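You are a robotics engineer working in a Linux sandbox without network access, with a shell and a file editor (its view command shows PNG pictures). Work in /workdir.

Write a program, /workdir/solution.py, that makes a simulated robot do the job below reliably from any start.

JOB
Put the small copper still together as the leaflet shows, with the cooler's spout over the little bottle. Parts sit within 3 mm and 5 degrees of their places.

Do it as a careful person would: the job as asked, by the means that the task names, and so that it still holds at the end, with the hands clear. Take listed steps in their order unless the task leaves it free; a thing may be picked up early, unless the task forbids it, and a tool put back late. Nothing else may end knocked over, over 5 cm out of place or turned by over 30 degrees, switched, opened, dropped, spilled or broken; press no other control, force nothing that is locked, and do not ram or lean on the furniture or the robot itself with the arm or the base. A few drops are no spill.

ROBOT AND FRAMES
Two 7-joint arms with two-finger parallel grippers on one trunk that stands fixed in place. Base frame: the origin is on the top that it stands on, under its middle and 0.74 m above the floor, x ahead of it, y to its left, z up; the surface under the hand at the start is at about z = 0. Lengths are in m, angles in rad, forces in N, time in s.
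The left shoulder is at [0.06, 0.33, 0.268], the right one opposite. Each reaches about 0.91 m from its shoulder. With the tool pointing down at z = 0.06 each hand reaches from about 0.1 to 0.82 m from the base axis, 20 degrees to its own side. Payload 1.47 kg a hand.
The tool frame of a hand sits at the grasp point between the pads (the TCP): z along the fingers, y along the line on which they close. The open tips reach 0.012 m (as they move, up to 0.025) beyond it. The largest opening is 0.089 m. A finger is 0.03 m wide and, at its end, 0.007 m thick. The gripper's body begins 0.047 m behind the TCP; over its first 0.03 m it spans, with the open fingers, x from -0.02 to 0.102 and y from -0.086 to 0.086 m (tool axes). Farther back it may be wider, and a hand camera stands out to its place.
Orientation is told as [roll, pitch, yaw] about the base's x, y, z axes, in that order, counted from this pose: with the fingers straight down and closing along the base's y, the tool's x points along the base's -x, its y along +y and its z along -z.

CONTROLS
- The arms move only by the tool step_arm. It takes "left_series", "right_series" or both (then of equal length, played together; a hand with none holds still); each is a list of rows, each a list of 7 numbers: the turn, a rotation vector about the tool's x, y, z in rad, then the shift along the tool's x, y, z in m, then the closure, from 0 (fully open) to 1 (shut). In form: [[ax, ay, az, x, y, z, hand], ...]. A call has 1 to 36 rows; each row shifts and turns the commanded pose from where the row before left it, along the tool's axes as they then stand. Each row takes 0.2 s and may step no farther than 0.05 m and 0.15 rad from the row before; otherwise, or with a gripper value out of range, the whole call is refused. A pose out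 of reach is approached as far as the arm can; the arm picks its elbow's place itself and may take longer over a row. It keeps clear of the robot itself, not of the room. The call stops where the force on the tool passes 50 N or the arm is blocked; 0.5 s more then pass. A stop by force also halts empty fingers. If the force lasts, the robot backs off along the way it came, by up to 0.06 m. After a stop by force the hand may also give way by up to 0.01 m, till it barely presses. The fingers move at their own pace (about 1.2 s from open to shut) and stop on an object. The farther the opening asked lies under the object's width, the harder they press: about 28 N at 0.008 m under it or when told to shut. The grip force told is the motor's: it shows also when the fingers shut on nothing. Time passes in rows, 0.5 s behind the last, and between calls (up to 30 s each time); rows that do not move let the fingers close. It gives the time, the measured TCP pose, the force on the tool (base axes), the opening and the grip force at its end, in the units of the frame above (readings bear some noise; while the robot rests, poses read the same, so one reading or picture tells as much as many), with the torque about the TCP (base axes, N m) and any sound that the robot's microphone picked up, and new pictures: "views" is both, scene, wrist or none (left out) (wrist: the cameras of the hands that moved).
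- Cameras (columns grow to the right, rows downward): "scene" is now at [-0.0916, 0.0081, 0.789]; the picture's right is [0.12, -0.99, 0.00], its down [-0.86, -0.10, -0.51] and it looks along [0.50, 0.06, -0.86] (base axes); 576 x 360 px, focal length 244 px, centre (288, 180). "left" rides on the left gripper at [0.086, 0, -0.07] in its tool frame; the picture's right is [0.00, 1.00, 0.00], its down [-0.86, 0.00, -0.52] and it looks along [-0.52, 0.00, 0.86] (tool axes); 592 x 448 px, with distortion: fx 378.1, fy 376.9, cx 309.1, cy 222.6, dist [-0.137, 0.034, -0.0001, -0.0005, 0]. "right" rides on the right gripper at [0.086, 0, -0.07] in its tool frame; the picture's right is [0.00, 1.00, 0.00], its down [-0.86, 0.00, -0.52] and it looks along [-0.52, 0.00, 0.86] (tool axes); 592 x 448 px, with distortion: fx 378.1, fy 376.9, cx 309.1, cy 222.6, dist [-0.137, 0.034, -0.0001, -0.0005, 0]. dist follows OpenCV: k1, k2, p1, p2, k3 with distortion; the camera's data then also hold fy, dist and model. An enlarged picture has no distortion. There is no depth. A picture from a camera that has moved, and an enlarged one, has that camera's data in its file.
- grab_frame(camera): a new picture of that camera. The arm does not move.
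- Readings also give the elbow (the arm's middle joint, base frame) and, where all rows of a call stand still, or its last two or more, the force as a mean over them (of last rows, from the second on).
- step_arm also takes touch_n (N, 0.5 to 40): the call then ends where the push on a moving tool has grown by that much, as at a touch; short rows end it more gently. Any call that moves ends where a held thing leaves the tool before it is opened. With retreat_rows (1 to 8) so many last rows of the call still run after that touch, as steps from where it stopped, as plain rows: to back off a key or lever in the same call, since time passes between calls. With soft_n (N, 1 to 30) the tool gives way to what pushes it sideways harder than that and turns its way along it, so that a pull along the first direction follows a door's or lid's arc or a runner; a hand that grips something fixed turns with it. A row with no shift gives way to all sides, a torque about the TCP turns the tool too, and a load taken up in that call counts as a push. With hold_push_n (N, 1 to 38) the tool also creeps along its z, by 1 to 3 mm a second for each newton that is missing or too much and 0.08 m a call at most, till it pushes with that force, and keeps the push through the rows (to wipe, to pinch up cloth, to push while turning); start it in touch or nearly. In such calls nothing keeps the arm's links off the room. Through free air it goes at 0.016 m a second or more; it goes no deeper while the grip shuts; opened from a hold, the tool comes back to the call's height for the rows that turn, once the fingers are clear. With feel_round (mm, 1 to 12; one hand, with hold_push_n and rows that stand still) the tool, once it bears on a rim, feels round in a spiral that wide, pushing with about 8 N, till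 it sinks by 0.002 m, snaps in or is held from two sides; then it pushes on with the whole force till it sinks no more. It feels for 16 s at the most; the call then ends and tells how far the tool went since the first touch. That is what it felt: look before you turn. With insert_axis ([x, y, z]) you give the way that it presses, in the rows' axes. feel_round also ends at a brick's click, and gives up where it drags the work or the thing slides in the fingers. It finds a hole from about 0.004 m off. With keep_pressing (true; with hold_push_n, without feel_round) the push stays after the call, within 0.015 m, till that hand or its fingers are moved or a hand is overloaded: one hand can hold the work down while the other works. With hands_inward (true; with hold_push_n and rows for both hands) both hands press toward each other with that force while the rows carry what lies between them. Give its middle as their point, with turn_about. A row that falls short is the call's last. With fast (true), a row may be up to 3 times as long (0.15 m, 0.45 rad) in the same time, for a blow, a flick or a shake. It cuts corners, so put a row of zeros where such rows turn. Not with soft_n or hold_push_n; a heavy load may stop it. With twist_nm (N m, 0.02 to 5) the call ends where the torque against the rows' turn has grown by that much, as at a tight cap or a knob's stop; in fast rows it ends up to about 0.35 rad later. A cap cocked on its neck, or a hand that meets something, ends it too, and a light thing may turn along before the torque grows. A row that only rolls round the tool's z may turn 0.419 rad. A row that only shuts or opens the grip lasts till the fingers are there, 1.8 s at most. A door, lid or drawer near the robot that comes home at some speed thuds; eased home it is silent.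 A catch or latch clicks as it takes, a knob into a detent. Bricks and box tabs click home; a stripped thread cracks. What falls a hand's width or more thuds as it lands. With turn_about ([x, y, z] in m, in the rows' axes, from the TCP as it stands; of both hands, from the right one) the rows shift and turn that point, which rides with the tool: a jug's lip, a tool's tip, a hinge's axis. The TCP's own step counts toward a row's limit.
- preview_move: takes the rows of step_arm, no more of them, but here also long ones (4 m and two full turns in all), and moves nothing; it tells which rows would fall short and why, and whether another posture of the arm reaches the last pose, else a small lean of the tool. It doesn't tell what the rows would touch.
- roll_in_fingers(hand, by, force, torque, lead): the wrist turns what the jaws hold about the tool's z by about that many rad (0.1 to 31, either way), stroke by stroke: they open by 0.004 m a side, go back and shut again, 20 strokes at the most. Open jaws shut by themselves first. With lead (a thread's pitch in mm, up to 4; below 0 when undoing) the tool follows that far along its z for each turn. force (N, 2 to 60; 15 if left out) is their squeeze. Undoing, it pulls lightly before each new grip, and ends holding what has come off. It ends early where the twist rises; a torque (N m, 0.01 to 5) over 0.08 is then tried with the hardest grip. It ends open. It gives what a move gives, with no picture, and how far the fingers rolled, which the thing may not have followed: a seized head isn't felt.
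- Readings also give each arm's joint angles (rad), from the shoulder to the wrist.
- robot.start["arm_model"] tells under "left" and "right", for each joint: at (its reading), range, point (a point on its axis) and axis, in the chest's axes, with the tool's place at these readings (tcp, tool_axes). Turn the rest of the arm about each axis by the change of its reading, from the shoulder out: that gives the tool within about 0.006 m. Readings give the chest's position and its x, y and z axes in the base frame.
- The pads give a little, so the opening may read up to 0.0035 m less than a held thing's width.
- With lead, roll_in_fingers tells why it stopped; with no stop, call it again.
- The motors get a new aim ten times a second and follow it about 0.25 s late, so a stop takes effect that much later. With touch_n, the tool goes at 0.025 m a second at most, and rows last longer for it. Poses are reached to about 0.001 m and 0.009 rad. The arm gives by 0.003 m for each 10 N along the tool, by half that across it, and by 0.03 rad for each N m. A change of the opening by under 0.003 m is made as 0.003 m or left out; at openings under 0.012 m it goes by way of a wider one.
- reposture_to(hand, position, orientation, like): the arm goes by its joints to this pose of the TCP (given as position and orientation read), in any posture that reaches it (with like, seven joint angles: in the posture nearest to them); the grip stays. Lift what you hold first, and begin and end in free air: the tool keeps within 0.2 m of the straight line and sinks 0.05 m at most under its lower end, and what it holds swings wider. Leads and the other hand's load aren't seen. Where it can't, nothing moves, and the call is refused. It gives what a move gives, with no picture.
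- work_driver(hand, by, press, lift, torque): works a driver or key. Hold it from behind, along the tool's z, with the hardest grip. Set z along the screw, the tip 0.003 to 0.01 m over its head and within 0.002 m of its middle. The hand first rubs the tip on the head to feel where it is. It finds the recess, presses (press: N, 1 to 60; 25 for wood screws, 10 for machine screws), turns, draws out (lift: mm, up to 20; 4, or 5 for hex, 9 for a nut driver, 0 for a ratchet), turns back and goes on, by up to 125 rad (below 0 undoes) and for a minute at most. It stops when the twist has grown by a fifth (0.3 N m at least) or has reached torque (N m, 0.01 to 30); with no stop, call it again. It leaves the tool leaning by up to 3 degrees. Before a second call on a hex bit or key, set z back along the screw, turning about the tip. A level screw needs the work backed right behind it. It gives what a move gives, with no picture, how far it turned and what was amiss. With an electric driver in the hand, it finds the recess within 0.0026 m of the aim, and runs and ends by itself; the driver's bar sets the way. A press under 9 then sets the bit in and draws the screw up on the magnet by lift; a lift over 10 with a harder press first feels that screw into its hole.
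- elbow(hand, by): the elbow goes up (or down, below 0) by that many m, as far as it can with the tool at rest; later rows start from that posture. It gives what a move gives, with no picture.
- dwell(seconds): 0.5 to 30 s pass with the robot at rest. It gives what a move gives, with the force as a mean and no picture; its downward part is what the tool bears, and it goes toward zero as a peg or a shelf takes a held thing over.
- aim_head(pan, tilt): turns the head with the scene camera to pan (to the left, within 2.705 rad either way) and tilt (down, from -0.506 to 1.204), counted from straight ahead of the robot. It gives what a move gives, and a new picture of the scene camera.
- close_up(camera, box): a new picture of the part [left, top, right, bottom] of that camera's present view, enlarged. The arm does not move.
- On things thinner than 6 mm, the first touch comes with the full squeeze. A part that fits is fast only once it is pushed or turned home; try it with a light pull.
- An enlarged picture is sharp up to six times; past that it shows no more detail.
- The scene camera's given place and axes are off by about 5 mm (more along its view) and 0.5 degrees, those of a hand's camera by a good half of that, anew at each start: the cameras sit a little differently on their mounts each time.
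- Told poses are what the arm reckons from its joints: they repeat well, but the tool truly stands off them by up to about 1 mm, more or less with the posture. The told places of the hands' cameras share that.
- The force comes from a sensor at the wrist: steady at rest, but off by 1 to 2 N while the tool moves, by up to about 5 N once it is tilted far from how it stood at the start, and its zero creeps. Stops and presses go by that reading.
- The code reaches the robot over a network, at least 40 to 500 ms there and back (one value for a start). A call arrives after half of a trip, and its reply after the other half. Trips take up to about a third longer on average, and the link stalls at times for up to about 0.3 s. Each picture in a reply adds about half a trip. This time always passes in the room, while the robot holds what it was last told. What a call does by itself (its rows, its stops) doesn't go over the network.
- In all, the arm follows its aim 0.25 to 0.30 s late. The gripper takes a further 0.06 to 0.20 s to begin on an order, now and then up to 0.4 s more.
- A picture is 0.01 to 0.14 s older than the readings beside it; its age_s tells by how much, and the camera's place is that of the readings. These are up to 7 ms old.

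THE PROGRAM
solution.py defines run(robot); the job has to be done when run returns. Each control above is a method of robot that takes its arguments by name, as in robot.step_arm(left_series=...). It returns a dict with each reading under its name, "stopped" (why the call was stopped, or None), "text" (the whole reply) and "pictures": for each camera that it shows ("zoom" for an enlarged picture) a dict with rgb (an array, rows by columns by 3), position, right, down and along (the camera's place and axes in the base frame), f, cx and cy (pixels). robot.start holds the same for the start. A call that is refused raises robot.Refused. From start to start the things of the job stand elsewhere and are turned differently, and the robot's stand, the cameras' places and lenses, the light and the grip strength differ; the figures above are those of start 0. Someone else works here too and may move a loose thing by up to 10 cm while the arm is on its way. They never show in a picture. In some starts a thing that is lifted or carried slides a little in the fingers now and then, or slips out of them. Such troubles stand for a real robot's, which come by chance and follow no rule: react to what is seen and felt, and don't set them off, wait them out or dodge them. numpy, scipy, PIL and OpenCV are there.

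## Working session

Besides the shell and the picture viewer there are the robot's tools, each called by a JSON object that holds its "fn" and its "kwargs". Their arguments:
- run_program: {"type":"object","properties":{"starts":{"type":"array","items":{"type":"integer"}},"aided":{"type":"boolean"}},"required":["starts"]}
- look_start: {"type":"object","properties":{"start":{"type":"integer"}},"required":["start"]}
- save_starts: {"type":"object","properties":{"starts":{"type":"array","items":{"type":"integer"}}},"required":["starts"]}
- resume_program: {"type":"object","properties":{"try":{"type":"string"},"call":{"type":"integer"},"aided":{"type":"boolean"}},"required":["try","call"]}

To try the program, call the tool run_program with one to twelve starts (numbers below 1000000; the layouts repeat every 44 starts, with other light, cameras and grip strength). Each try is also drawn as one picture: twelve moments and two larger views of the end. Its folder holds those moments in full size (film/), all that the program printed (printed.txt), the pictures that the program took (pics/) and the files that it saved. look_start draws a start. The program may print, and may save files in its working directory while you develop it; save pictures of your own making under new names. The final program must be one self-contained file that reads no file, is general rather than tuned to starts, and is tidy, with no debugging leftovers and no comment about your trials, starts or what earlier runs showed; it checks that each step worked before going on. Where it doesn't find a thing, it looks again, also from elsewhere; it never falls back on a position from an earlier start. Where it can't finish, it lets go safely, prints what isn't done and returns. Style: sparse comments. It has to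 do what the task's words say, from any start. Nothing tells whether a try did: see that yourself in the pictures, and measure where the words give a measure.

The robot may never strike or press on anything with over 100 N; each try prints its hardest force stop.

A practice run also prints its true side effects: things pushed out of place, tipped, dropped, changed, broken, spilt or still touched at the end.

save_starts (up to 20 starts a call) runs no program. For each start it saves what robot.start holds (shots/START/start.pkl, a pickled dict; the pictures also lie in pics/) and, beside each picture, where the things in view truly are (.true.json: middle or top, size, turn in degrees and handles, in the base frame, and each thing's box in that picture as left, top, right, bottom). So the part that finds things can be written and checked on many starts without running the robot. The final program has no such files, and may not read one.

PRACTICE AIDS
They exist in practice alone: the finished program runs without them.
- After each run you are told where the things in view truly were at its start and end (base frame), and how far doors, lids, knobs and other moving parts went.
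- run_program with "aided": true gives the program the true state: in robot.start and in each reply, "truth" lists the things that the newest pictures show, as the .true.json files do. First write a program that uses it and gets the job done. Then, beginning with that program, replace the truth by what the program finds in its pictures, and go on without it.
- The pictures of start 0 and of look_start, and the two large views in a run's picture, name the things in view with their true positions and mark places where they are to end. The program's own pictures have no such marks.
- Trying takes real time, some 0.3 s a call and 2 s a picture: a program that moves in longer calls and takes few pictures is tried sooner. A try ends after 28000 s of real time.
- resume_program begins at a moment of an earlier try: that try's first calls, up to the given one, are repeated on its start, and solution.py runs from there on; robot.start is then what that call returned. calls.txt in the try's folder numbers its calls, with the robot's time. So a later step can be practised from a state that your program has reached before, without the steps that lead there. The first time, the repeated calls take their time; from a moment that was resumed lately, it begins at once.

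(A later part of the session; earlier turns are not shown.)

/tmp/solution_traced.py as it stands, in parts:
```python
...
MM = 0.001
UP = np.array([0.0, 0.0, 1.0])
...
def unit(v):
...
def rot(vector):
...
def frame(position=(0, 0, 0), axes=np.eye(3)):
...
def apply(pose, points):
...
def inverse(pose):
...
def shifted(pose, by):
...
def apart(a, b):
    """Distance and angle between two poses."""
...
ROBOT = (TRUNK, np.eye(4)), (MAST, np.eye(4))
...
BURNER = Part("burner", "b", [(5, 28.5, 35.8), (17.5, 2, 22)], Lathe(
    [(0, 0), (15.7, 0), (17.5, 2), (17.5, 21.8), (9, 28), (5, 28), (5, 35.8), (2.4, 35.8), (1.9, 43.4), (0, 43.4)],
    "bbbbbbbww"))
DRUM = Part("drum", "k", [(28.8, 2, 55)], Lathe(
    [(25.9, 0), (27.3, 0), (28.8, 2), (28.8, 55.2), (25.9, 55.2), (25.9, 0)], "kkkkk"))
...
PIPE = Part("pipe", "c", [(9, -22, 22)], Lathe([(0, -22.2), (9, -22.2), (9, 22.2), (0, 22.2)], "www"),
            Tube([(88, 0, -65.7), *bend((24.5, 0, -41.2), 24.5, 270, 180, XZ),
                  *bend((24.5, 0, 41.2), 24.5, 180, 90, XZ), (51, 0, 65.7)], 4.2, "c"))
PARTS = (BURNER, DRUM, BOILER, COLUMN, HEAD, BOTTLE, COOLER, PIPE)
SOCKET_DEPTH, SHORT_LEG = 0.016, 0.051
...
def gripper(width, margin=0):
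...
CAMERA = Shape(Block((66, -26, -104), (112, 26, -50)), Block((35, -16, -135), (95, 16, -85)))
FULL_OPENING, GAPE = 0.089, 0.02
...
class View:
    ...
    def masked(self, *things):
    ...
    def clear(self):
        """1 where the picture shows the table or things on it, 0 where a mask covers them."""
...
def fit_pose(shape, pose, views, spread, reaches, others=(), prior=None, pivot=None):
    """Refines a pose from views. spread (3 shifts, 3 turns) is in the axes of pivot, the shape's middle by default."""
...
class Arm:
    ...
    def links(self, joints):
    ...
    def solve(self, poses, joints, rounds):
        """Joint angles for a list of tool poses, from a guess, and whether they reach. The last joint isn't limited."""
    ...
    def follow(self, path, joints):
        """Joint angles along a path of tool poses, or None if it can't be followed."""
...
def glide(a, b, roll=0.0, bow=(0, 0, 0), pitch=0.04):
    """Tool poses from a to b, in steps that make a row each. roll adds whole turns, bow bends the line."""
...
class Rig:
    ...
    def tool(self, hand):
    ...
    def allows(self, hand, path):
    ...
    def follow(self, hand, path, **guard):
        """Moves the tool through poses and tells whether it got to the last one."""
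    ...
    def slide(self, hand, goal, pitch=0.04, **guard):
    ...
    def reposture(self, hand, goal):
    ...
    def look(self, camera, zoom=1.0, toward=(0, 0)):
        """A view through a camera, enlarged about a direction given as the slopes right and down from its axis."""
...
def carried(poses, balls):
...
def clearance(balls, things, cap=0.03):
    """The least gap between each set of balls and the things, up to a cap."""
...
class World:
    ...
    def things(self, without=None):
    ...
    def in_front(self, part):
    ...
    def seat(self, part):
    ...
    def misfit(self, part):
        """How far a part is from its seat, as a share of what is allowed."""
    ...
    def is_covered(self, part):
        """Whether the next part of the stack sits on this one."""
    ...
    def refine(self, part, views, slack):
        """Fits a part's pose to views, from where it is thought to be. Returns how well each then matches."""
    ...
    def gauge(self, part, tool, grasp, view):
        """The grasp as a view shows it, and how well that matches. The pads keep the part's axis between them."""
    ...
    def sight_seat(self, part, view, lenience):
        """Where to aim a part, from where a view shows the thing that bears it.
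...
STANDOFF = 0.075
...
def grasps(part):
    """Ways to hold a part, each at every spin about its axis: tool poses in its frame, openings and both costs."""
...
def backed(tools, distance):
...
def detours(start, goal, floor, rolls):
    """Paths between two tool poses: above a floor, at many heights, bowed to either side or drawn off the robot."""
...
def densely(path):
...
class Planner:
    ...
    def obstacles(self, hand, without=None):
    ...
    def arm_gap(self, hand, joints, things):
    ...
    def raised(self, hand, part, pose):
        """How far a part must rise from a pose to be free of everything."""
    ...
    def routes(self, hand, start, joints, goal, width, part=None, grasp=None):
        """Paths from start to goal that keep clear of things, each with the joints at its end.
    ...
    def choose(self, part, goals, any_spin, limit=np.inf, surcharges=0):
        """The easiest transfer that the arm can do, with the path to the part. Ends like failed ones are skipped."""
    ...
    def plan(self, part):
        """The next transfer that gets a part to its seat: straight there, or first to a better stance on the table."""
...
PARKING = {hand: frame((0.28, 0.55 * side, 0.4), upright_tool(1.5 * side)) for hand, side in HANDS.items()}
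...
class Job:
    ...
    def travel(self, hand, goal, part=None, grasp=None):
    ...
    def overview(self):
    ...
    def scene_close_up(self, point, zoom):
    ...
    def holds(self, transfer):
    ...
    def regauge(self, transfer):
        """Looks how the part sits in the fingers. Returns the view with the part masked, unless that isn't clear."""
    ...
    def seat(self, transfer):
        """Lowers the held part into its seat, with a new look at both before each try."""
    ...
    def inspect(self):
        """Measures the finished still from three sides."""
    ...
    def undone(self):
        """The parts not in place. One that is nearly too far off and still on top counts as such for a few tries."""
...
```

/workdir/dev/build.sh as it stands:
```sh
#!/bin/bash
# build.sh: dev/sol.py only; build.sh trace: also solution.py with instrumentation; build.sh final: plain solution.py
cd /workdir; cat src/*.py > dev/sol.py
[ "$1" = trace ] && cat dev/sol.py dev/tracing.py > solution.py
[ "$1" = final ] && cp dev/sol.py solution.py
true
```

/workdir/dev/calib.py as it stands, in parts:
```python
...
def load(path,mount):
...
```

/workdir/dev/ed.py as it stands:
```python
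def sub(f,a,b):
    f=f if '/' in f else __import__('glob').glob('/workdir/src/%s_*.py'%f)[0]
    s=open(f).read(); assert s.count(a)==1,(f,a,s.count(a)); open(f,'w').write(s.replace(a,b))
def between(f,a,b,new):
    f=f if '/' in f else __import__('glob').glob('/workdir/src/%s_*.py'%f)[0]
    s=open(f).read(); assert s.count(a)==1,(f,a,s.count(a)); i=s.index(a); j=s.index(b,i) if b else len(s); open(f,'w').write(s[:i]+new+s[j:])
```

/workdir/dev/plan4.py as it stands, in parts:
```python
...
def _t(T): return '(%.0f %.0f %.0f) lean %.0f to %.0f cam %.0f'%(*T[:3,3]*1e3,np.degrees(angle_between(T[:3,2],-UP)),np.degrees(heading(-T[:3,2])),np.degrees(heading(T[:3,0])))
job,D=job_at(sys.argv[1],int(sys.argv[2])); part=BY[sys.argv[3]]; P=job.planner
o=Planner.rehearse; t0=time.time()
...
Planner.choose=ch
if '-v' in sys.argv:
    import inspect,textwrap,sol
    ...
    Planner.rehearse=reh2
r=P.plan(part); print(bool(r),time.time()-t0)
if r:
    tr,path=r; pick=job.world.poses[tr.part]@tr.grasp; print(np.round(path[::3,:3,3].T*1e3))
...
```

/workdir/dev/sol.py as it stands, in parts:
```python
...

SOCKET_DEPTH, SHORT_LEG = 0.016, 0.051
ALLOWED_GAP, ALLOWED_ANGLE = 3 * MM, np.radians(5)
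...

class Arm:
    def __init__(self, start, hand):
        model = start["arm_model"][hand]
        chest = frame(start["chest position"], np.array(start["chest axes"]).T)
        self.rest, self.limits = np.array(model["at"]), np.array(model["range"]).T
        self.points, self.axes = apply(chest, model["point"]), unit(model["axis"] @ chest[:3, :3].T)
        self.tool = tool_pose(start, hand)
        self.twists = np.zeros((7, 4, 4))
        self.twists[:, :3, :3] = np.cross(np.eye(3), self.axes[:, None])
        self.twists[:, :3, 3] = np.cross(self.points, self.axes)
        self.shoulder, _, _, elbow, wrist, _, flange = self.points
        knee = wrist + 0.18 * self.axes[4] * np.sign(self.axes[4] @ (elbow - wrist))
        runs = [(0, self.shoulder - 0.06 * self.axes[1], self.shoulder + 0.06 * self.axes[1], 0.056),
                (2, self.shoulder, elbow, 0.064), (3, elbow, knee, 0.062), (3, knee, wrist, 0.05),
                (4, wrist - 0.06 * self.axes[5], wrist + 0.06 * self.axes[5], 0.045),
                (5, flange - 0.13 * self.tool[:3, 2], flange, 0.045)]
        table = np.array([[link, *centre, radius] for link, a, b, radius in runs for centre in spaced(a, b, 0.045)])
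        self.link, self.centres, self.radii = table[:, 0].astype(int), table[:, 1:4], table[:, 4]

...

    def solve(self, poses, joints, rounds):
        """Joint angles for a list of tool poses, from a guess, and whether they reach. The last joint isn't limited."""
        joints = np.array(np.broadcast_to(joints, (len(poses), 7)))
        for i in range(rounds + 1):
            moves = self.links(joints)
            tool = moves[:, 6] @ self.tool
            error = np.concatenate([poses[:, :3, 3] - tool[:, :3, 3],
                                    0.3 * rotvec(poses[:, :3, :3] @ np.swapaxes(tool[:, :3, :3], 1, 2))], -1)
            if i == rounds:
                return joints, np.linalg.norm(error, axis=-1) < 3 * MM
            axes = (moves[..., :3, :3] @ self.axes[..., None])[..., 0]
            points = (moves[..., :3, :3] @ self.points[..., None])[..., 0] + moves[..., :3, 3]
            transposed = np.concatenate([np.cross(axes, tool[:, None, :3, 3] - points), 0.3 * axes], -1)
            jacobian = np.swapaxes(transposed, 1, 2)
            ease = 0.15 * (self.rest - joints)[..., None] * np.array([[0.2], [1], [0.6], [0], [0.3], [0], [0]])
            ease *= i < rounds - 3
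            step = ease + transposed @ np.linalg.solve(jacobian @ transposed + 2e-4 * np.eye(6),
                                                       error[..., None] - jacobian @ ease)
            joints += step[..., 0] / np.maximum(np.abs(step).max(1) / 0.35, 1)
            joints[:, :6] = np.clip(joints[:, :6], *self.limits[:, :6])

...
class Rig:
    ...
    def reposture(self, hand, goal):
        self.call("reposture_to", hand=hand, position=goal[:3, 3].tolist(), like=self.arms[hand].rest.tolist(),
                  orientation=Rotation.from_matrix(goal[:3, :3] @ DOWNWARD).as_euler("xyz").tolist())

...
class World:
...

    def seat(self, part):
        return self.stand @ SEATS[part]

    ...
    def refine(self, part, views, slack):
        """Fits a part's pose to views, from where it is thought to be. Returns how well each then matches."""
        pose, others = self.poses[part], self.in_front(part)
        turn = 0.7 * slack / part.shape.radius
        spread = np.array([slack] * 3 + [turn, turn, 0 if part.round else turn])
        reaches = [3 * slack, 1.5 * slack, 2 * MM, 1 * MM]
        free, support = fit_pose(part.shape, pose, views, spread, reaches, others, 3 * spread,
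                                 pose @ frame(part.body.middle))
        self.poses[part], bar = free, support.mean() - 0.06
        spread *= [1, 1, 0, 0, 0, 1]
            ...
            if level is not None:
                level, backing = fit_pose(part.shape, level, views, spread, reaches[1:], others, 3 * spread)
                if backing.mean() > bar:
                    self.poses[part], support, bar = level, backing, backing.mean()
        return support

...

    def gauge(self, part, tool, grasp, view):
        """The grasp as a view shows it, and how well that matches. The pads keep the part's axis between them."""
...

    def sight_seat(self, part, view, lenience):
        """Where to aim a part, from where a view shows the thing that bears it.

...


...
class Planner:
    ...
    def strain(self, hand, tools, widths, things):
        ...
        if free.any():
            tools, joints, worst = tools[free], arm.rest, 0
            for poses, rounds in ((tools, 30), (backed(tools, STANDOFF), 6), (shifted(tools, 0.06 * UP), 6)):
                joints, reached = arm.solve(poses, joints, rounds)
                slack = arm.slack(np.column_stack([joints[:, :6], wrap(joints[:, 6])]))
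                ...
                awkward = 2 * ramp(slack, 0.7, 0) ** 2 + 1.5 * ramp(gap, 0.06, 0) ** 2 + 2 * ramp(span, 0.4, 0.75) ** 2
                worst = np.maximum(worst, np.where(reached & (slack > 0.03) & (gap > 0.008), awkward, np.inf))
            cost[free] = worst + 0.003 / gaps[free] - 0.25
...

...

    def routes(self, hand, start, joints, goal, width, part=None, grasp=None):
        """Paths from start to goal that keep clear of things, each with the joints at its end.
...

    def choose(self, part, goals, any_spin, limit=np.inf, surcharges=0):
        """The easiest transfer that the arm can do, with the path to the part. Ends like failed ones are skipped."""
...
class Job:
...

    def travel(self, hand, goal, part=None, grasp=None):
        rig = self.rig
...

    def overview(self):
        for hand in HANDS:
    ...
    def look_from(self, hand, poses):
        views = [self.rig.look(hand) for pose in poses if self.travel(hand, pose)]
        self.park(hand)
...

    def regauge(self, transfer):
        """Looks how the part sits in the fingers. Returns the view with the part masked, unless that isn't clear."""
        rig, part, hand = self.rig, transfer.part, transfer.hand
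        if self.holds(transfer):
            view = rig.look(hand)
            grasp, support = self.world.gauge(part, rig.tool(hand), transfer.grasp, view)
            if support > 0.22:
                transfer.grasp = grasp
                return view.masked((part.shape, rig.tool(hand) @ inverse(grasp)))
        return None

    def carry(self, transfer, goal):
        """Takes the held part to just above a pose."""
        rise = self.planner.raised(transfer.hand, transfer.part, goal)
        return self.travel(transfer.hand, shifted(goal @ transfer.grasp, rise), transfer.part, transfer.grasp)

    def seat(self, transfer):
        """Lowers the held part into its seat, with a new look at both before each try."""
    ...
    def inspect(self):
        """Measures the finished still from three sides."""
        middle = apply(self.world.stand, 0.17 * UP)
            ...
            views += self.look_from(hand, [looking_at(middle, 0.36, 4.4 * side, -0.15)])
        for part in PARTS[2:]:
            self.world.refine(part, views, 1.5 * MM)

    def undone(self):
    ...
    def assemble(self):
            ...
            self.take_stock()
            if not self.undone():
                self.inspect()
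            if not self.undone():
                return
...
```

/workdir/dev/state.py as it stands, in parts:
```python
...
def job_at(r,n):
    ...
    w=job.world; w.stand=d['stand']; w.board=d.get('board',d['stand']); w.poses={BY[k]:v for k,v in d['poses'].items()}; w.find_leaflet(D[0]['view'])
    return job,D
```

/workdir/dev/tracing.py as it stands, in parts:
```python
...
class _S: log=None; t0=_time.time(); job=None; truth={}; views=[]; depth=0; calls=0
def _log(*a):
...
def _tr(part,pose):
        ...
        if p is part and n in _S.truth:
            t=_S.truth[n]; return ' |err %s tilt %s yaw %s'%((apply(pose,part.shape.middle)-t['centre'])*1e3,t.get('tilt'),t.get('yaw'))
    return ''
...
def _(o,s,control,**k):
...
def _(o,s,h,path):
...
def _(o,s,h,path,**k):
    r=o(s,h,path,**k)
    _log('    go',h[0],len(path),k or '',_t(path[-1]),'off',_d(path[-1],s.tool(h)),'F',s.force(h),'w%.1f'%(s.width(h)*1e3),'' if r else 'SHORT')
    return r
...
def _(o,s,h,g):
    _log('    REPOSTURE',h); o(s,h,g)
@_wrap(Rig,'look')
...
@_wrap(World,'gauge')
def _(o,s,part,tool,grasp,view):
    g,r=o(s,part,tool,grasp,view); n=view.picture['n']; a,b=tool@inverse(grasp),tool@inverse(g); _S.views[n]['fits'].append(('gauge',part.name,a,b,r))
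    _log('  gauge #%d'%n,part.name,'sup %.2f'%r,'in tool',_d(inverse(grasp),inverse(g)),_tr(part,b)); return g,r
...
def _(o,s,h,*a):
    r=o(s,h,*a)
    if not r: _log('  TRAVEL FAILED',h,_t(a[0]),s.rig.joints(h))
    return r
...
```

```bash
cd /workdir
python3 - <<'E'
import sys; sys.path.insert(0,'dev')
from ed import *
sub('b','SOCKET_DEPTH, SHORT_LEG = 0.016, 0.051','SOCKET_DEPTH, SHORT_LEG = 0.017, 0.051')
sub('e','''class Arm:
''','''HOME = np.array([0, -0.6, -0.45, 2, -0.27, 1.7, -2.1])


class Arm:
''')
sub('e','(3, elbow, knee, 0.062), (3, knee, wrist, 0.05),','(3, elbow, knee, 0.075), (3, knee, wrist, 0.058),')
sub('e','''    def solve(self, poses, joints, rounds):
        """Joint angles for a list of tool poses, from a guess, and whether they reach. The last joint isn't limited."""
''','''    def solve(self, poses, joints, rounds, homing=0):
        """Joint angles for a list of tool poses, and whether they reach. The last joint isn't limited.

        The joints move as little as they can, as the robot's do. In the first homing rounds the elbow is drawn up.
        """
''')
sub('e','''            ease = 0.15 * (self.rest - joints)[..., None] * np.array([[0.2], [1], [0.6], [0], [0.3], [0], [0]])
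            ease *= i < rounds - 3
''','''            ease = (i < homing) * ((HOME - joints) * [0, 0.15, 0.06, 0, 0.04, 0, 0])[..., None]
''')
sub('f','like=self.arms[hand].rest.tolist(),','like=HOME.tolist(),')
sub('h','''tools, joints, worst = tools[free], arm.rest, 0
            for poses, rounds in ((tools, 30), (backed(tools, STANDOFF), 6), (shifted(tools, 0.06 * UP), 6)):
                joints, reached = arm.solve(poses, joints, rounds)''','''tools, joints, worst = tools[free], HOME + [1, 0, 0, 0, 0, 0, 0], 0
            for poses, rounds in ((tools, 30), (backed(tools, STANDOFF), 6), (shifted(tools, 0.06 * UP), 6)):
                joints, reached = arm.solve(poses, joints, rounds, rounds - 3)''')
sub('h','(slack > 0.03) & (gap > 0.008)','(slack > 0.03) & (gap > 0.005)')
between('h','    def routes(','    def choose(','''    def routes(self, hand, joints, stops, width, part=None, grasp=None):
        """Paths between the first two stops that keep clear of things, from which the arm can go straight on through
        the other stops. Each comes with that way on and the joints at its end.

        Roomy ones come first, and among those the low and short ones, so that a part wouldn't fall far.
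        """
        arm, things, (start, goal) = self.rig.arms[hand], self.obstacles(hand, part), stops[:2]
        onward = np.concatenate([goal[None], *map(glide, stops[1:], stops[2:])])
        balls = [gripper(width).balls, CAMERA.balls] + ([carried(inverse(grasp), part.shape.balls)] if part else [])
        balls = np.concatenate(balls)
        first, last = clearance(carried(np.array([start, goal]), balls), things) - 3 * MM
        tracks = {roll: arm.follow(glide(start, goal, roll), joints) for roll in (0, 2 * np.pi, -2 * np.pi)}
        rolls = [roll for roll, track in tracks.items() if track is None or arm.slack(track[-1]) > -0.5]
        paths = sorted(detours(start, goal, 0 if part else 0.2, rolls), key=lambda path: path[:, 2, 3].sum())
        gaps, tried = np.full(len(paths), np.inf), 0
        for margin in np.minimum([0.025, 0.007], min(first, max(last, -2 * MM))):
            for i, path in enumerate(paths):
                for poses in (path[2::6], densely(path)):
                    if gaps[i] >= margin:
                        gaps[i] = min(gaps[i], clearance(carried(poses, balls), things).min())
                if gaps[i] >= margin and tried < 40:
                    gaps[i], tried, track = -np.inf, tried + 1, arm.follow([*path, *onward], joints)
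                    if track is not None and arm.slack(track[3:]).min() >= 0:
                        room = self.arm_gap(hand, track, self.world.things(part)[len(ROBOT):])
                        there = room[len(path):].min()
                        if there > 3 * MM and room.min() > min(0.03, room[0], there) - 3 * MM:
                            yield path, onward, track[-1]

    def placing(self, transfer, goal):
        """The tool's stops for putting a part at a goal: above it, at it and drawn back."""
        place = goal @ transfer.grasp
        return shifted(place, self.raised(transfer.hand, transfer.part, goal)), place, backed(place, STANDOFF)

    def rehearse(self, transfer):
        """The path to the part, if the arm can take it there and on to its goal, and whether it can take it at all."""
        part, hand, width, rig = transfer.part, transfer.hand, transfer.width, self.rig
        taking = self.placing(transfer, self.world.poses[part])[::-1]
        for path, onward, joints in islice(self.routes(hand, rig.joints(hand), [rig.tool(hand), *taking],
                                                       min(width + GAPE, FULL_OPENING)), 3):
            if rig.allows(hand, np.concatenate([path, onward])):
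                stops = [taking[-1], *self.placing(transfer, transfer.goal)]
                carries = islice(self.routes(hand, joints, stops, width, part, transfer.grasp), 3)
                done = any(rig.allows(hand, np.concatenate([path, onward, *carry])) for *carry, _ in carries)
                return path if done else None, True
        return None, False

''')
between('i','    def travel(','    def overview(','''    def travel(self, hand, stops, part=None, grasp=None):
        """Goes to the first stop, in such a way that the arm can go on through the others."""
        rig = self.rig
        for path, *_ in islice(self.planner.routes(hand, rig.joints(hand), [rig.tool(hand), *stops], rig.width(hand),
                                                   part, grasp), 4):
            if rig.allows(hand, path):
                return rig.follow(hand, path)
        return False

    def park(self, hand):
        rig, goal = self.rig, PARKING[hand]
        if apart(rig.tool(hand), goal)[0] > 0.02 and not self.travel(hand, [goal]):
            rig.slide(hand, shifted(rig.tool(hand), max(0.42 - rig.tool(hand)[2, 3], 0.02) * UP), touch_n=8)
        if np.abs(rig.joints(hand) - HOME).max() > 0.3:
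            rig.reposture(hand, goal)

''')
sub('i','for pose in poses if self.travel(hand, pose)]','for pose in poses if self.travel(hand, [pose])]')
between('i','    def regauge(','    def seat(','''    def regauge(self, transfer):
        """Looks how the part sits in the fingers. Returns the hand's view with it masked, unless that isn't clear."""
        rig, part, hand = self.rig, transfer.part, transfer.hand
        if self.holds(transfer):
            middle = apply(rig.tool(hand) @ inverse(transfer.grasp), part.shape.middle)
            views = [rig.look(hand), self.scene_close_up(middle, 5)]
            grasp, support = self.world.gauge(part, rig.tool(hand), transfer.grasp, views)
            if support > 0.22:
                transfer.grasp = grasp
                return views[0].masked((part.shape, rig.tool(hand) @ inverse(grasp)))
        return None

    def carry(self, transfer, goal):
        """Takes the held part to just above a pose."""
        return self.travel(transfer.hand, self.planner.placing(transfer, goal), transfer.part, transfer.grasp)

''')
between('g','    def gauge(','    def sight_seat(','''    def gauge(self, part, tool, grasp, views):
        """The grasp as views show it, and how well that matches. The pads keep the part's axis between them."""
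        pose = tool @ inverse(grasp)
        axis, pads = pose[:3, 2], apply(grasp, 0.012 * UP)
        across = unit(np.cross(axis, np.cross(tool[:3, 1], axis)))
        pivot = frame(pose[:3, 3] + pads[2] * axis, np.column_stack([np.cross(across, axis), across, axis]))
        fits = []
        for turn, slack in ((0, 2 * MM), *product((0, -0.35, 0.35, -0.7, 0.7), [6 * MM])):
            spread = np.array([slack, 1 * MM, slack, 0.02, 25 * slack, 0 if part.round else 25 * slack])
            start = pivot @ frame(axes=rot([0, turn, 0])) @ inverse(pivot) @ pose
            fitted, support = fit_pose(part.shape, start, views, spread, [3 * slack, 1.5 * slack, 2 * MM, 1 * MM],
                                       self.in_front(part), spread, pivot)
            merit = support.mean() - 6 * slack - 0.2 * apart(pose, fitted)[1]
            fits.append((merit, inverse(fitted) @ tool, support.max()))
        return max(fits, key=lambda fit: fit[0])[1:]

''')
sub('g','if backing.mean() > bar:','if backing.mean() > bar or self.poses[part][2, 3] < level[2, 3]:')
sub('i','''        """Measures the finished still from three sides."""''','''        """Measures the still from three sides."""''')
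sub('i','''        for part in PARTS[2:]:
            self.world.refine(part, views, 1.5 * MM)
''','''        for part in PARTS:
            if self.world.misfit(part) < 3 and not (part in (BURNER, DRUM) and self.world.is_covered(part)):
                self.world.refine(part, views, 1.5 * MM)
''')
sub('i','''            if not self.undone():
                self.inspect()
''','''            if all(self.world.misfit(part) < 2 for part in self.undone()[:1]):
                self.inspect()
''')
T='/workdir/dev/tracing.py'
sub(T,'''def _(o,s,part,tool,grasp,view):
    g,r=o(s,part,tool,grasp,view); n=view.picture['n']; a,b=tool@inverse(grasp),tool@inverse(g); _S.views[n]['fits'].append(('gauge',part.name,a,b,r))''','''def _(o,s,part,tool,grasp,views):
    g,r=o(s,part,tool,grasp,views); n=views[0].picture['n']; a,b=tool@inverse(grasp),tool@inverse(g)
    for v in views: _S.views[v.picture['n']]['fits'].append(('gauge',part.name,a,b,r))''')
sub(T,"_log('  TRAVEL FAILED',h,_t(a[0]),","_log('  TRAVEL FAILED',h,_t(a[0][0]),")
sub(T,"""    r=o(s,h,path,**k)
    _log('    go',""","""    t=s.arms[h].follow(path,s.joints(h)); r=o(s,h,path,**k)
    if r and len(path)>5:
        a=s.arms[h]; e=np.array(s.state[h+'_elbow']); room=_S.job.planner.arm_gap(h,s.joints(h)[None],_S.job.world.things()[2:])
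        miss=-1 if t is None else np.linalg.norm(apply(a.links(t[-1])[2],a.points[3])-e)
        if not 0<=miss<0.02 or room[0]<0.02: _log('    ELBOW miss %.0f room %.0f'%(miss*1e3,room[0]*1e3),e*1e3,s.joints(h))
    _log('    go',""")
sub(T,"    _log('    REPOSTURE',h); o(s,h,g)","    _log('    reposture' if apart(s.tool(h),g)[0]<0.03 else '    REPOSTURE',h,s.joints(h)); o(s,h,g)")
sub(T,"(apply(pose,part.shape.middle)-t['centre'])*1e3","(apply(pose,part.shape.middle-[0.0021*(part is PIPE),0,0])-t['centre'])*1e3")
E
bash dev/build.sh trace; python3 dev/plan4.py 018:2 43 bottle 2>&1 | head -20; python3 dev/plan4.py 018:2 23 boiler 2>&1 | head;  python3 dev/plan4.py 018:2 28 head 2>&1 | head -20
```

```text
  0 choose 1
  3 l w28 c1.8 (144 -206 47) lean 15 to 60 cam 60 -> (266 -55 71) lean 15 to 180 cam 180 OK
True 2.6751255989074707
[[ 280.  288.  297.  297.  286.  262.  227.  184.  154.  154.]
 [ 550.  480.  375.  271.  169.   69.  -29. -125. -189. -189.]
 [ 399.  399.  395.  384.  363.  330.  287.  236.  200.  120.]]
Traceback (most recent call last):
  File "/workdir/dev/plan4.py", line 26, in <module>
    on,_=next(P.routes(tr.hand,shifted(pick,P.raised(tr.hand,part,job.world.poses[part])),j,shifted(tr.goal@tr.grasp,P.raised(tr.hand,part,tr.goal)),tr.width,part,tr.grasp)); print(len(on),time.time()-t); print(np.round(on[::2,:3,3].T*1e3))
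              ~~~~~~~~^^^^^^^^^^^^^^^^^^^^^^^^^^^^^^^^^^^^^^^^^^^^^^^^^^^^^^^^^^^^^^^^^^^^^^^^^^^^^^^^^^^^^^^^^^^^^^^^^^^^^^^^^^^^^^^^^^^^^^^^^^^^^^^^^^^^^^^^^^^^^^^^^^^^^^
TypeError: Planner.routes() takes from 5 to 7 positional arguments but 8 were given
  0 choose 1
  1 l w53 c0.8 (310 75 153) lean 0 to 92 cam 30 -> (310 75 153) lean 0 to -180 cam 30 OK
True 1.4319181442260742
[[276. 281. 287. 293. 299. 306. 310.]
 [550. 490. 401. 312. 223. 134.  75.]
 [400. 399. 391. 369. 327. 270. 228.]]
Traceback (most recent call last):
  File "/workdir/dev/plan4.py", line 26, in <module>
    on,_=next(P.routes(tr.hand,shifted(pick,P.raised(tr.hand,part,job.world.poses[part])),j,shifted(tr.goal@tr.grasp,P.raised(tr.hand,part,tr.goal)),tr.width,part,tr.grasp)); print(len(on),time.time()-t); print(np.round(on[::2,:3,3].T*1e3))
              ~~~~~~~~^^^^^^^^^^^^^^^^^^^^^^^^^^^^^^^^^^^^^^^^^^^^^^^^^^^^^^^^^^^^^^^^^^^^^^^^^^^^^^^^^^^^^^^^^^^^^^^^^^^^^^^^^^^^^^^^^^^^^^^^^^^^^^^^^^^^^^^^^^^^^^^^^^^^^^
True 23.58770442008972
[[ 279.  265.  242.  220.  198.  176.  154.  146.  146.]
 [-550. -488. -395. -302. -209. -116.  -23.    9.    9.]
 [ 399.  399.  393.  373.  337.  285.  222.  170.  109.]]
Traceback (most recent call last):
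  File "/workdir/dev/plan4.py", line 26, in <module>
    on,_=next(P.routes(tr.hand,shifted(pick,P.raised(tr.hand,part,job.world.poses[part])),j,shifted(tr.goal@tr.grasp,P.raised(tr.hand,part,tr.goal)),tr.width,part,tr.grasp)); print(len(on),time.time()-t); print(np.round(on[::2,:3,3].T*1e3))
              ~~~~~~~~^^^^^^^^^^^^^^^^^^^^^^^^^^^^^^^^^^^^^^^^^^^^^^^^^^^^^^^^^^^^^^^^^^^^^^^^^^^^^^^^^^^^^^^^^^^^^^^^^^^^^^^^^^^^^^^^^^^^^^^^^^^^^^^^^^^^^^^^^^^^^^^^^^^^^^
TypeError: Planner.routes() takes from 5 to 7 positional arguments but 8 were given
```

```bash
cd /workdir; cat dev/plan3.py | head -50; echo ------; cat dev/plan1.py | head -50
```

```text
from plan1 import *
rig,w=setup(RUNS[6]); pl=Planner(rig,w)
for p in PARTS[:5]: w.poses[p]=w.seat(p)
p=BOTTLE; held,widths,costs=grasps(p); spots=pl.free_spots(p,10); print(spots*1e3); print(w.poses[p][:3,2],w.poses[p][:3,3])
lying=rested(p.shape,shifted(frame(axes=rot([0,np.pi/2,0]))@frame(-p.shape.middle),[.35,.3,0])[None],w.ground)[0]
for i in range(len(held)):
    g=held[i,0]; sl=np.degrees(np.arctan2(-g[0,2],-g[2,2]))
    if not 25<abs(sl)<85: continue
    out=[]
    for hand in HANDS:
        th=pl.obstacles(hand,p)
        def n(P):
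            T=(P@held[i]).reshape(-1,4,4); T=T[np.isfinite(lean_cost(T))]
            c=pl.strain(hand,T,np.full(len(T),widths[i,0]),th) if len(T) else np.array([np.inf]); return '%d:%.1f'%(np.isfinite(c).sum(),c.min())
        out+=[hand[0],n(w.poses[p]),n(lying),n(w.seat(p)),n(frame(spots)[:,None])]
    print('%4.0f w%.0f'%(sl,widths[i,0]*1e3),(g[:3,3]*1e3).round(),'c%.1f'%costs[i,0],*out)
------
import sys; sys.path.insert(0,'dev')
from views import *
def setup(run):
    f=run+'/world.pkl'
    S=pickle.load(open(f"shots/{run.split('start')[1]}/start.pkl",'rb'))
    class R: start=S
    rig=Rig(R()); w=World()
    if not os.path.exists(f):
        W,T,P=survey(run); w.stand=P; t=T['still leaflet']; w.leaflet=frame(np.array(t['centre'])*[1,1,0])@spin(np.radians(t['yaw']+90))@frame([-.0965,0,0])
        w.poses[PIPE]=w.stand@PIPE_IN_HOLDER; w.search([BOTTLE,DRUM,BOILER,COLUMN,COOLER,HEAD,BURNER],W)
        pickle.dump((w.stand,w.leaflet,{p.name:x for p,x in w.poses.items()}),open(f,'wb'))
    w.stand,w.leaflet,ps=pickle.load(open(f,'rb')); w.poses={p:ps[p.name] for p in PARTS}
    D=pickle.load(open(run+'/data.pkl','rb')); rig.state.update(D[0]['s']); rig.aim={h:rig.tool(h) for h in HANDS}; rig.allows=lambda *a:True
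    return rig,w
def desc(T):
    return '(%.0f %.0f %.0f) lean %.0f to %.0f cam %.0f'%(*T[:3,3]*1e3,np.degrees(angle_between(T[:3,2],-UP)),np.degrees(heading(-T[:3,2])),np.degrees(heading(T[:3,0])))
if __name__=='__main__':
  for p in PARTS: t0=time.time(); print(p.name,len(grasps(p)[0]),round(time.time()-t0,1),end='; ')
  for run in [RUNS[int(a)] for a in sys.argv[1:]] or RUNS:
    rig,w=setup(run); pl=Planner(rig,w); print('\n',run)
    for p in PARTS:
        t0=time.time(); r=pl.plan(p,w.seat(p)); tr=r and r[0]
        print('  %-6s tilt %3.0f %.1fs'%(p.name,np.degrees(angle_between(w.poses[p][:3,2],w.seat(p)[:3,2])),time.time()-t0),tr and '%s w%.0f c%.1f pick %s place %s'%(tr.hand[0],tr.width*1e3,tr.cost,desc(w.poses[p]@tr.grasp),desc(tr.goal@tr.grasp)))
        w.poses[p]=w.seat(p)
```

```bash
cd /workdir; for d in runs/01[678]_*; do grep -m8 "found" $d/log.txt | awk '$9>30' | grep -v pipe | sed "s|^|${d#runs/} |" | cut -c1-150; done | sort -k5,5 | awk '!s[$1 $5]++' | head -40; python3 - <<'E'
import json
for st in range(40):
    d=json.load(open('/workdir/shots/%d/pics/000_scene.true.json'%st))
    print(st,len(d['things']),[(t['name'][-6:],t['tilt'],t['yaw'],t['centre']) for t in d['things'] if t.get('tilt',0)>5])
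E
```

```text
016_start0  194  22   found bottle (229.6 -258.3 15.0) tilt 90.4 to 178 score 0.95  |err [-0.4 -1.2  0.9] tilt 90 yaw 87.0
016_start1  194  22   found bottle (230.1 -294.8 14.8) tilt 91.8 to 179 score 1.13  |err [ 0.1 -0.4 -0.1] tilt 90 yaw 88.0
016_start34  170  22   found bottle (222.9 -209.0 15.3) tilt 92.4 to -179 score 0.96  |err [-0.1  0.3  0. ] tilt 90 yaw 90.0
016_start38  206  22   found bottle (184.8 -263.1 14.3) tilt 91.5 to -179 score 1.21  |err [-1.1 -0.9 -0.5] tilt 90 yaw 90.0
017_start1  213  22   found bottle (230.1 -294.9 14.5) tilt 91.5 to 179 score 1.12  |err [ 0.1 -0.5 -0.3] tilt 90 yaw 88.0
017_start10  241  22   found bottle (221.6 -288.1 15.4) tilt 91.6 to -178 score 0.98  |err [-0.4  0.9  0.6] tilt 90 yaw 90.0
017_start38  217  22   found bottle (185.4 -262.9 14.9) tilt 91.5 to -179 score 1.21  |err [-0.6 -0.6  0.2] tilt 90 yaw 90.0
018_start1  280  22   found bottle (230.1 -294.9 14.8) tilt 92.3 to 179 score 1.13  |err [ 0.1 -0.6 -0.4] tilt 90 yaw 88.0
018_start10  286  22   found bottle (221.2 -288.1 15.3) tilt 93.7 to -176 score 1.13  |err [-0.7 -0.1 -0.6] tilt 90 yaw 90.0
018_start11  272  22   found bottle (227.0 -238.5 14.8) tilt 91.1 to 174 score 0.91  |err [ 0.2 -0.3  0.2] tilt 90 yaw 83.0
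016_start0  195  22   found burner (506.2 311.9 19.1) tilt 91.0 to 2 score 0.78  |err [-0.1 -2.4  1.7] tilt 90 yaw 97.0
016_start38  207  22   found burner (446.8 210.5 8.7) tilt 30.4 to 2 score 0.94  |err [-0.2 -0.1  1.4] tilt 29 yaw -166.0
017_start38  218  22   found burner (446.8 210.4 8.9) tilt 30.7 to 2 score 0.93  |err [-0.2 -0.2  1.6] tilt 29 yaw -166.0
016_start25  198  22   found column (524.3 384.7 25.8) tilt 88.4 to -8 score 0.68  |err [ 1.  -0.8  0.5] tilt 89 yaw -99.0
017_start25  294  36   found column (524.2 384.6 25.8) tilt 89.1 to -7 score 0.75  |err [ 1.  -0.6  0.2] tilt 89 yaw -99.0
016_start34  172  22   found cooler (215.3 5.2 27.0) tilt 91.3 to 175 score 0.78  |err [ 0.   1.3 -0.3] tilt 90 yaw -95.0
016_start38  207  22   found cooler (170.7 -121.8 24.6) tilt 87.9 to -176 score 0.80  |err [-0.2  0.9 -0.6] tilt 90 yaw -86.0
017_start38  218  22   found cooler (171.0 -121.9 25.2) tilt 88.2 to -176 score 0.79  |err [ 0.   0.9 -0.6] tilt 90 yaw -86.0
016_start1  194  22   found head (182.9 -220.0 40.5) tilt 115.7 to 159 score 0.85  |err [-0.2  0.2  0.4] tilt 115 yaw 64.0
016_start2  196  22   found head (136.2 8.9 39.3) tilt 115.2 to -178 score 1.02  |err [-0.2 -0.5 -0.5] tilt 114 yaw 86.0
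017_start1  214  22   found head (182.8 -220.0 40.3) tilt 115.7 to 159 score 0.85  |err [-0.2  0.2  0.3] tilt 115 yaw 64.0
017_start15  192  22   found head (186.9 -15.9 39.6) tilt 115.1 to -177 score 0.96  |err [-0.5  0.6 -0. ] tilt 114 yaw -81.0
017_start2  210  22   found head (136.3 8.8 39.4) tilt 115.0 to -178 score 1.01  |err [-0.2 -0.6 -0.3] tilt 114 yaw 86.0
017_start4  200  22   found head (132.2 -26.5 39.1) tilt 114.9 to 177 score 1.04  |err [-0.3 -0.8 -0.4] tilt 114 yaw 31.0
018_start1  282  22   found head (182.8 -220.1 40.1) tilt 115.8 to 159 score 0.85  |err [-0.2  0.1 -0. ] tilt 115 yaw 64.0
018_start15  266  22   found head (187.0 -15.9 39.7) tilt 115.3 to -177 score 0.95  |err [-0.4  0.6 -0.1] tilt 114 yaw -81.0
018_start16  273  22   found head (132.8 -64.0 39.2) tilt 115.0 to 176 score 0.99  |err [ 0.4 -0.3 -0.5] tilt 114 yaw 142.0
018_start18  280  23   found head (127.4 106.5 39.5) tilt 116.1 to -177 score 1.01  |err [-0.8 -0.  -0.8] tilt 114 yaw 86.0
018_start19  282  22   found head (148.4 1.3 27.8) tilt 91.0 to -175 score 0.90  |err [-0.4 -0.2 -0.8] tilt 90 yaw -85.0
018_start2  272  22   found head (136.3 9.0 39.4) tilt 115.2 to -177 score 1.01  |err [-0.1 -0.5 -0.4] tilt 114 yaw 86.0
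0 11 [('burner', 90, 97.0, [0.528, 0.315, 0.017]), ('e drum', 20, 36.0, [0.223, 0.342, 0.035]), ('boiler', 29, -85.0, [0.512, 0.156, 0.048]), ('bottle', 90, 87.0, [0.2, -0.256, 0.014])]
1 11 [('n head', 115, 64.0, [0.152, -0.208, 0.024]), ('bottle', 90, 88.0, [0.2, -0.294, 0.014])]
2 13 [('e drum', 18, -160.0, [0.206, 0.387, 0.034]), ('boiler', 24, 177.0, [0.463, 0.204, 0.048]), ('n head', 114, 86.0, [0.103, 0.008, 0.024])]
3 11 [('e drum', 23, 2.0, [0.292, 0.439, 0.036]), ('column', 26, 3.0, [0.223, 0.275, 0.033])]
4 11 [('n head', 114, 31.0, [0.099, -0.024, 0.024])]
5 11 [('column', 26, -94.0, [0.457, 0.368, 0.033])]
6 11 [('boiler', 31, -82.0, [0.513, 0.279, 0.048])]
7 11 []
8 11 []
9 11 [('e drum', 16, -106.0, [0.231, 0.449, 0.034]), ('boiler', 21, 39.0, [0.464, 0.259, 0.048])]
10 11 [('bottle', 90, 90.0, [0.192, -0.29, 0.014])]
11 11 [('e drum', 25, -165.0, [0.227, 0.375, 0.036]), ('bottle', 90, 83.0, [0.197, -0.235, 0.014])]
12 10 []
13 11 [('e drum', 20, -122.0, [0.224, 0.381, 0.035])]
14 12 [('e drum', 16, -20.0, [0.179, 0.419, 0.034]), ('boiler', 25, -10.0, [0.463, 0.206, 0.048])]
15 11 [('e drum', 14, 2.0, [0.211, 0.392, 0.033]), ('boiler', 21, -59.0, [0.514, 0.216, 0.048]), ('n head', 114, -81.0, [0.154, -0.018, 0.024])]
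16 11 [('e drum', 19, -54.0, [0.195, 0.371, 0.035]), ('n head', 114, 142.0, [0.099, -0.061, 0.024])]
17 11 []
18 10 [('n head', 114, 86.0, [0.095, 0.105, 0.024])]
19 12 [('burner', 29, 145.0, [0.172, 0.243, 0.026]), ('e drum', 25, 21.0, [0.225, 0.438, 0.036]), ('n head', 90, -85.0, [0.112, -0.002, 0.028])]
20 11 [('e drum', 18, 3.0, [0.215, 0.445, 0.035]), ('boiler', 26, -61.0, [0.462, 0.26, 0.048])]
21 11 [('e drum', 21, -48.0, [0.225, 0.316, 0.036]), ('n head', 90, 90.0, [0.167, -0.083, 0.028]), ('bottle', 90, 90.0, [0.186, -0.206, 0.014])]
22 11 [('n head', 114, -143.0, [0.146, -0.15, 0.024])]
23 11 []
24 11 [('burner', 90, -90.0, [0.207, 0.247, 0.017]), ('boiler', 26, 58.0, [0.512, 0.267, 0.048])]
25 11 [('column', 89, -99.0, [0.549, 0.382, 0.026])]
26 11 [('n head', 90, 92.0, [0.156, -0.211, 0.028])]
27 11 [('n head', 115, -58.0, [0.155, -0.019, 0.024])]
28 11 [('n head', 114, -31.0, [0.147, 0.054, 0.024])]
29 10 []
30 11 [('e drum', 22, -125.0, [0.225, 0.307, 0.036])]
31 11 [('e drum', 16, 86.0, [0.216, 0.269, 0.034]), ('bottle', 90, -92.0, [0.197, -0.225, 0.014])]
32 11 [('boiler', 21, 162.0, [0.514, 0.375, 0.048])]
33 10 [('column', 25, 126.0, [0.458, 0.479, 0.033]), ('n head', 90, 93.0, [0.117, 0.109, 0.029])]
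34 11 [('bottle', 90, 90.0, [0.193, -0.21, 0.014]), ('cooler', 90, -95.0, [0.166, -0.008, 0.024])]
35 11 []
36 11 []
37 10 [('bottle', 90, 90.0, [0.193, -0.053, 0.014])]
38 11 [('burner', 29, -166.0, [0.458, 0.211, 0.026]), ('e drum', 15, -80.0, [0.201, 0.392, 0.034]), ('bottle', 90, 90.0, [0.156, -0.263, 0.014]), ('cooler', 90, -86.0, [0.124, -0.142, 0.024])]
39 10 [('boiler', 25, -138.0, [0.462, 0.291, 0.048]), ('column', 89, -85.0, [0.497, 0.43, 0.026])]
```

```bash
cd /workdir; python3 - <<'E'
s=open('dev/plan4.py').read()
s=s[:s.index("if '-v' in sys.argv")]+"r=P.plan(part); print(bool(r),time.time()-t0)\n"
open('dev/plan4.py','w').write(s)
s=open('dev/state.py').read()
s=s.replace("    return job,D","""    for h,a in job.rig.arms.items():
        if apart(job.rig.tool(h),PARKING[h])[0]<.02: job.rig.state[h+'_joint angles']=a.solve(PARKING[h][None],HOME,10)[0][0]
    return job,D""")
open('dev/state.py','w').write(s)
E
grep -n "PLAN pipe\|found pipe\|search" runs/018_start10/log.txt | cut -c1-200 | tail -22; python3 dev/plan4.py 018:2 28 head;  cat > /tmp/q.py <<'E'
import sys; sys.path.insert(0,'dev')
from state import *
held,widths,costs,side=grasps(PIPE)
for g,c,s in zip(held,costs,side):
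    g0=g[0]; sl=np.degrees(np.arctan2(-g0[0,2],-g0[2,2]))
    print('%4.0f'%sl,(g0[:3,3]*1e3).round(),'c%.1f s%.1f'%(c.min(),s[0]),''.join('.' if np.isfinite(x) else 'x' for x in c))
E
python3 /tmp/q.py | head -70
```

```text
14: 141  22 search ['bottle', 'drum', 'boiler', 'column', 'cooler', 'head', 'burner'] views [0, 1, 2, 3, 4, 5, 6, 7, 8]
371:1375 310 PLAN pipe 3s r w18 c1.2 pick (439 -234 113) lean 0 to 90 cam -90 place (367 11 303) lean 0 to 98 cam -82
393:1434 328 PLAN pipe 4s l w18 c1.6 pick (368 15 300) lean 16 to 98 cam -83 place (367 14 303) lean 15 to 98 cam -82
415:1500 346 PLAN pipe 3s l w18 c1.6 pick (369 16 299) lean 16 to 95 cam -82 place (367 14 303) lean 15 to 98 cam -82
437:1556 364 PLAN pipe 3s l w18 c1.6 pick (369 16 299) lean 16 to 96 cam -82 place (367 14 303) lean 15 to 98 cam -82
459:1600 382 PLAN pipe 2s l w18 c1.6 pick (369 15 300) lean 16 to 99 cam -82 place (367 14 303) lean 15 to 98 cam -82
505:1687 417 PLAN pipe 3s l w18 c2.2 pick (368 12 316) lean 16 to 93 cam 97 place (367 14 303) lean 15 to 98 cam 98
520:1784 440 search ['pipe'] views [118, 119, 120, 121, 122, 123, 124, 125, 126]
521:1805 440   found pipe (377.8 17.6 297.4) tilt 97.0 to 101 score 0.81  |err [-0.2  0.2 -1.1] tilt 13 yaw -79.0
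523:1823 440 PLAN pipe 18s r w18 c3.0 pick (378 13 308) lean 23 to -88 cam -77 place (366 4 301) lean 33 to -107 cam -74
569:1942 475 PLAN pipe 2s r w18 c3.6 pick (378 11 302) lean 26 to -84 cam 99 place (366 4 301) lean 33 to -107 cam 106
625:2116 528 search ['pipe'] views [142, 143, 144, 145, 146, 147, 148, 149, 150]
626:2124 528   found pipe (158.9 -60.7 11.5) tilt 90.9 to 96 score 0.93  |err [-2.4  0.7  1.5] tilt 87 yaw -84.0
628:2173 528 PLAN pipe 49s l w18 c14.1 pick (157 -55 32) lean 16 to 110 cam -85 place (330 456 41) lean 16 to 155 cam -40 STAGING pipe
639:2237 537 PLAN pipe 30s l w18 c19.3 pick (158 -61 29) lean 5 to -148 cam -83 place (334 452 46) lean 5 to -103 cam -38 STAGING pipe
  0 choose 1
  1 choose 5
  1 choose 1
 21 choose 13
 24 r w58 c10.5 (121 8 39) lean 20 to 1 cam 3 -> (278 286 51) lean 20 to -134 cam -132 OK
True 23.87283754348755
-180 [-0.  0. -6.] cinf s0.1 xxxxxxxxxxxxxxxxxxxxxxxx
-180 [ -0.   0. -14.] cinf s0.2 xxxxxxxxxxxxxxxxxxxxxxxx
-180 [ -0.   0. -22.] cinf s0.6 xxxxxxxxxxxxxxxxxxxxxxxx
-180 [ -0.   0. -27.] c0.8 s0.9 .xxxxxxxxxxx.xxxxxxxxxxx
-180 [ -0.   0. -35.] c1.1 s2.1 .xxxxxxxxxxx.xxxxxxxxxxx
-180 [ -0.   0. -31.] c0.9 s1.3 .xxxxxxxxxxx.xxxxxxxxxxx
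-180 [ -0.   0. -39.] c1.5 s3.2 ..xxxxxxxxx...xxxxxxxxx.
-165 [-3.  0. -6.] cinf s0.1 xxxxxxxxxxxxxxxxxxxxxxxx
-165 [ -3.   0. -14.] c0.6 s0.2 ..xxxxxxxxxxxxxxxxxxxxx.
-165 [ -3.   0. -22.] c0.7 s0.5 ....xxxxxxxxxxxxxxxxx...
-165 [ -4.   0. -26.] c0.8 s0.9 ....xxxxxxxxxxxxxxxxx...
-165 [ -4.   0. -34.] c1.0 s1.9 ...xxxxxxxxx.xxxxxxxxx..
-165 [-5.  0. -8.] cinf s0.1 xxxxxxxxxxxxxxxxxxxxxxxx
-165 [ -5.   0. -16.] c0.6 s0.4 ....xxxxxxxxxxxxxxxxx...
-165 [ -5.   0. -30.] c0.9 s1.3 ....xxxxxxxxxxxxxxxxx...
-165 [-6.  0. -4.] cinf s0.0 xxxxxxxxxxxxxxxxxxxxxxxx
-165 [ -6.   0. -12.] c0.6 s0.2 ...xxxxxxxxxxxxxxxxxxx..
-165 [ -6.   0. -20.] c0.7 s0.5 .....xxxxxxxxxxxxxxx....
-150 [-6.  0. -4.] c0.5 s0.0 .......xxxxxxxxxxx......
-150 [-6.  0.  4.] c0.6 s0.1 .......xxxxxxxxxxx......
-150 [ -6.   0. -12.] c0.6 s0.2 .......xxxxxxxxxxx......
-150 [-8.  0. -1.] c0.6 s0.1 .......xxxxxxxxxxx......
-150 [-8.  0. -9.] c0.6 s0.2 .......xxxxxxxxxxx......
-150 [-8.  0.  7.] c0.6 s0.4 xxxx....xxxxxxxxx....xxx
-150 [-10.   0.  -4.] c0.6 s0.0 .......xxxxxxxxxxx......
-150 [-10.   0. -12.] c0.6 s0.3 .......xxxxxxxxxxx......
-150 [-10.   0.   4.] c0.7 s0.4 ........xxxxxxxxx.......
-150 [-12.   0.  -8.] c0.7 s0.1 .......xxxxxxxxxxx......
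-150 [-12.   0.   0.] c0.7 s0.4 ........xxxxxxxxx.......
-150 [-12.   0. -16.] c0.8 s0.4 .......xxxxxxxxxxx......
-135 [-8.  0. -6.] c0.6 s0.0 ........xxxxxxxxx.......
-135 [ -8.   0. -14.] c0.6 s0.2 ........xxxxxxxxx.......
-135 [-8.  0.  2.] c0.6 s0.2 .........xxxxxxx........
-135 [-12.   0.  -6.] c0.6 s0.1 .........xxxxxxx........
-135 [-12.   0. -14.] c0.6 s0.3 ........xxxxxxxxx.......
-135 [-12.   0.   2.] c0.7 s0.4 .........xxxxxxx........
-135 [-15.   0.  -9.] c0.8 s0.1 .........xxxxxxx........
-135 [-15.   0.  -1.] c0.8 s0.4 .........xxxxxxx........
-135 [-15.   0. -17.] c0.8 s0.5 ........xxxxxxxxx.......
-135 [-18.   0.  -6.] c1.0 s0.1 .........xxxxxxx........
-135 [-18.   0. -14.] c1.0 s0.5 .........xxxxxxx........
-135 [-18.   0.   2.] c1.0 s0.7 .........xxxxxxx........
-120 [-10.   0.  -6.] c0.6 s0.0 ..........xxxxx.........
-120 [-10.   0. -14.] c0.6 s0.3 .........xxxxxxx........
-120 [-10.   0.   2.] c0.6 s0.3 ..........xxxxx.........
-120 [-15.   0.  -8.] c0.7 s0.0 ..........xxxxx.........
-120 [-15.   0.  -0.] c0.7 s0.3 ..........xxxxx.........
-120 [-15.   0. -16.] c0.7 s0.4 .........xxxxxxx........
-120 [-18.   0.  -4.] c0.9 s0.1 ..........xxxxx.........
-120 [-18.   0. -12.] c0.9 s0.4 ..........xxxxx.........
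-120 [-18.   0.   4.] c0.9 s0.5 ..........xxxxx.........
-120 [-22.   0.  -2.] c1.3 s0.1 ..........xxxxx.........
-120 [-22.   0. -10.] c1.3 s0.6 ..........xxxxx.........
-120 [-22.   0.   6.] c1.3 s0.8 ..........xxxxx.........
-105 [-12.   0.  -3.] c0.6 s0.0 ..........xxxxx.........
-105 [-12.   0.   5.] c0.6 s0.4 ...........xxx..........
-105 [-12.   0. -11.] c0.6 s0.4 ..........xxxxx.........
-105 [-16.   0.  -4.] c0.7 s0.0 ...........xxx..........
-105 [-16.   0.   4.] c0.7 s0.4 ...........xxx..........
-105 [-16.   0. -12.] c0.7 s0.4 ..........xxxxx.........
-105 [-20.   0.  -5.] c0.9 s0.0 ...........xxx..........
-105 [-20.   0.   3.] c1.0 s0.4 ............x...........
-105 [-20.   0. -13.] c1.0 s0.4 ...........xxx..........
 -90 [-12.   0.   0.] c0.6 s0.0 ...........xxx..........
 -90 [-12.   0.   8.] c0.6 s0.4 ...........xxx..........
 -90 [-12.   0.  -8.] c0.6 s0.4 ...........xxx..........
 -90 [-17.   0.   0.] c0.8 s0.0 ...........xxx..........
 -90 [-17.   0.  -8.] c0.8 s0.4 ...........xxx..........
 -90 [-17.   0.   8.] c0.8 s0.4 ...........xxx..........
 -90 [-21.   0.   0.] c1.3 s0.0 ...........xxx..........
```

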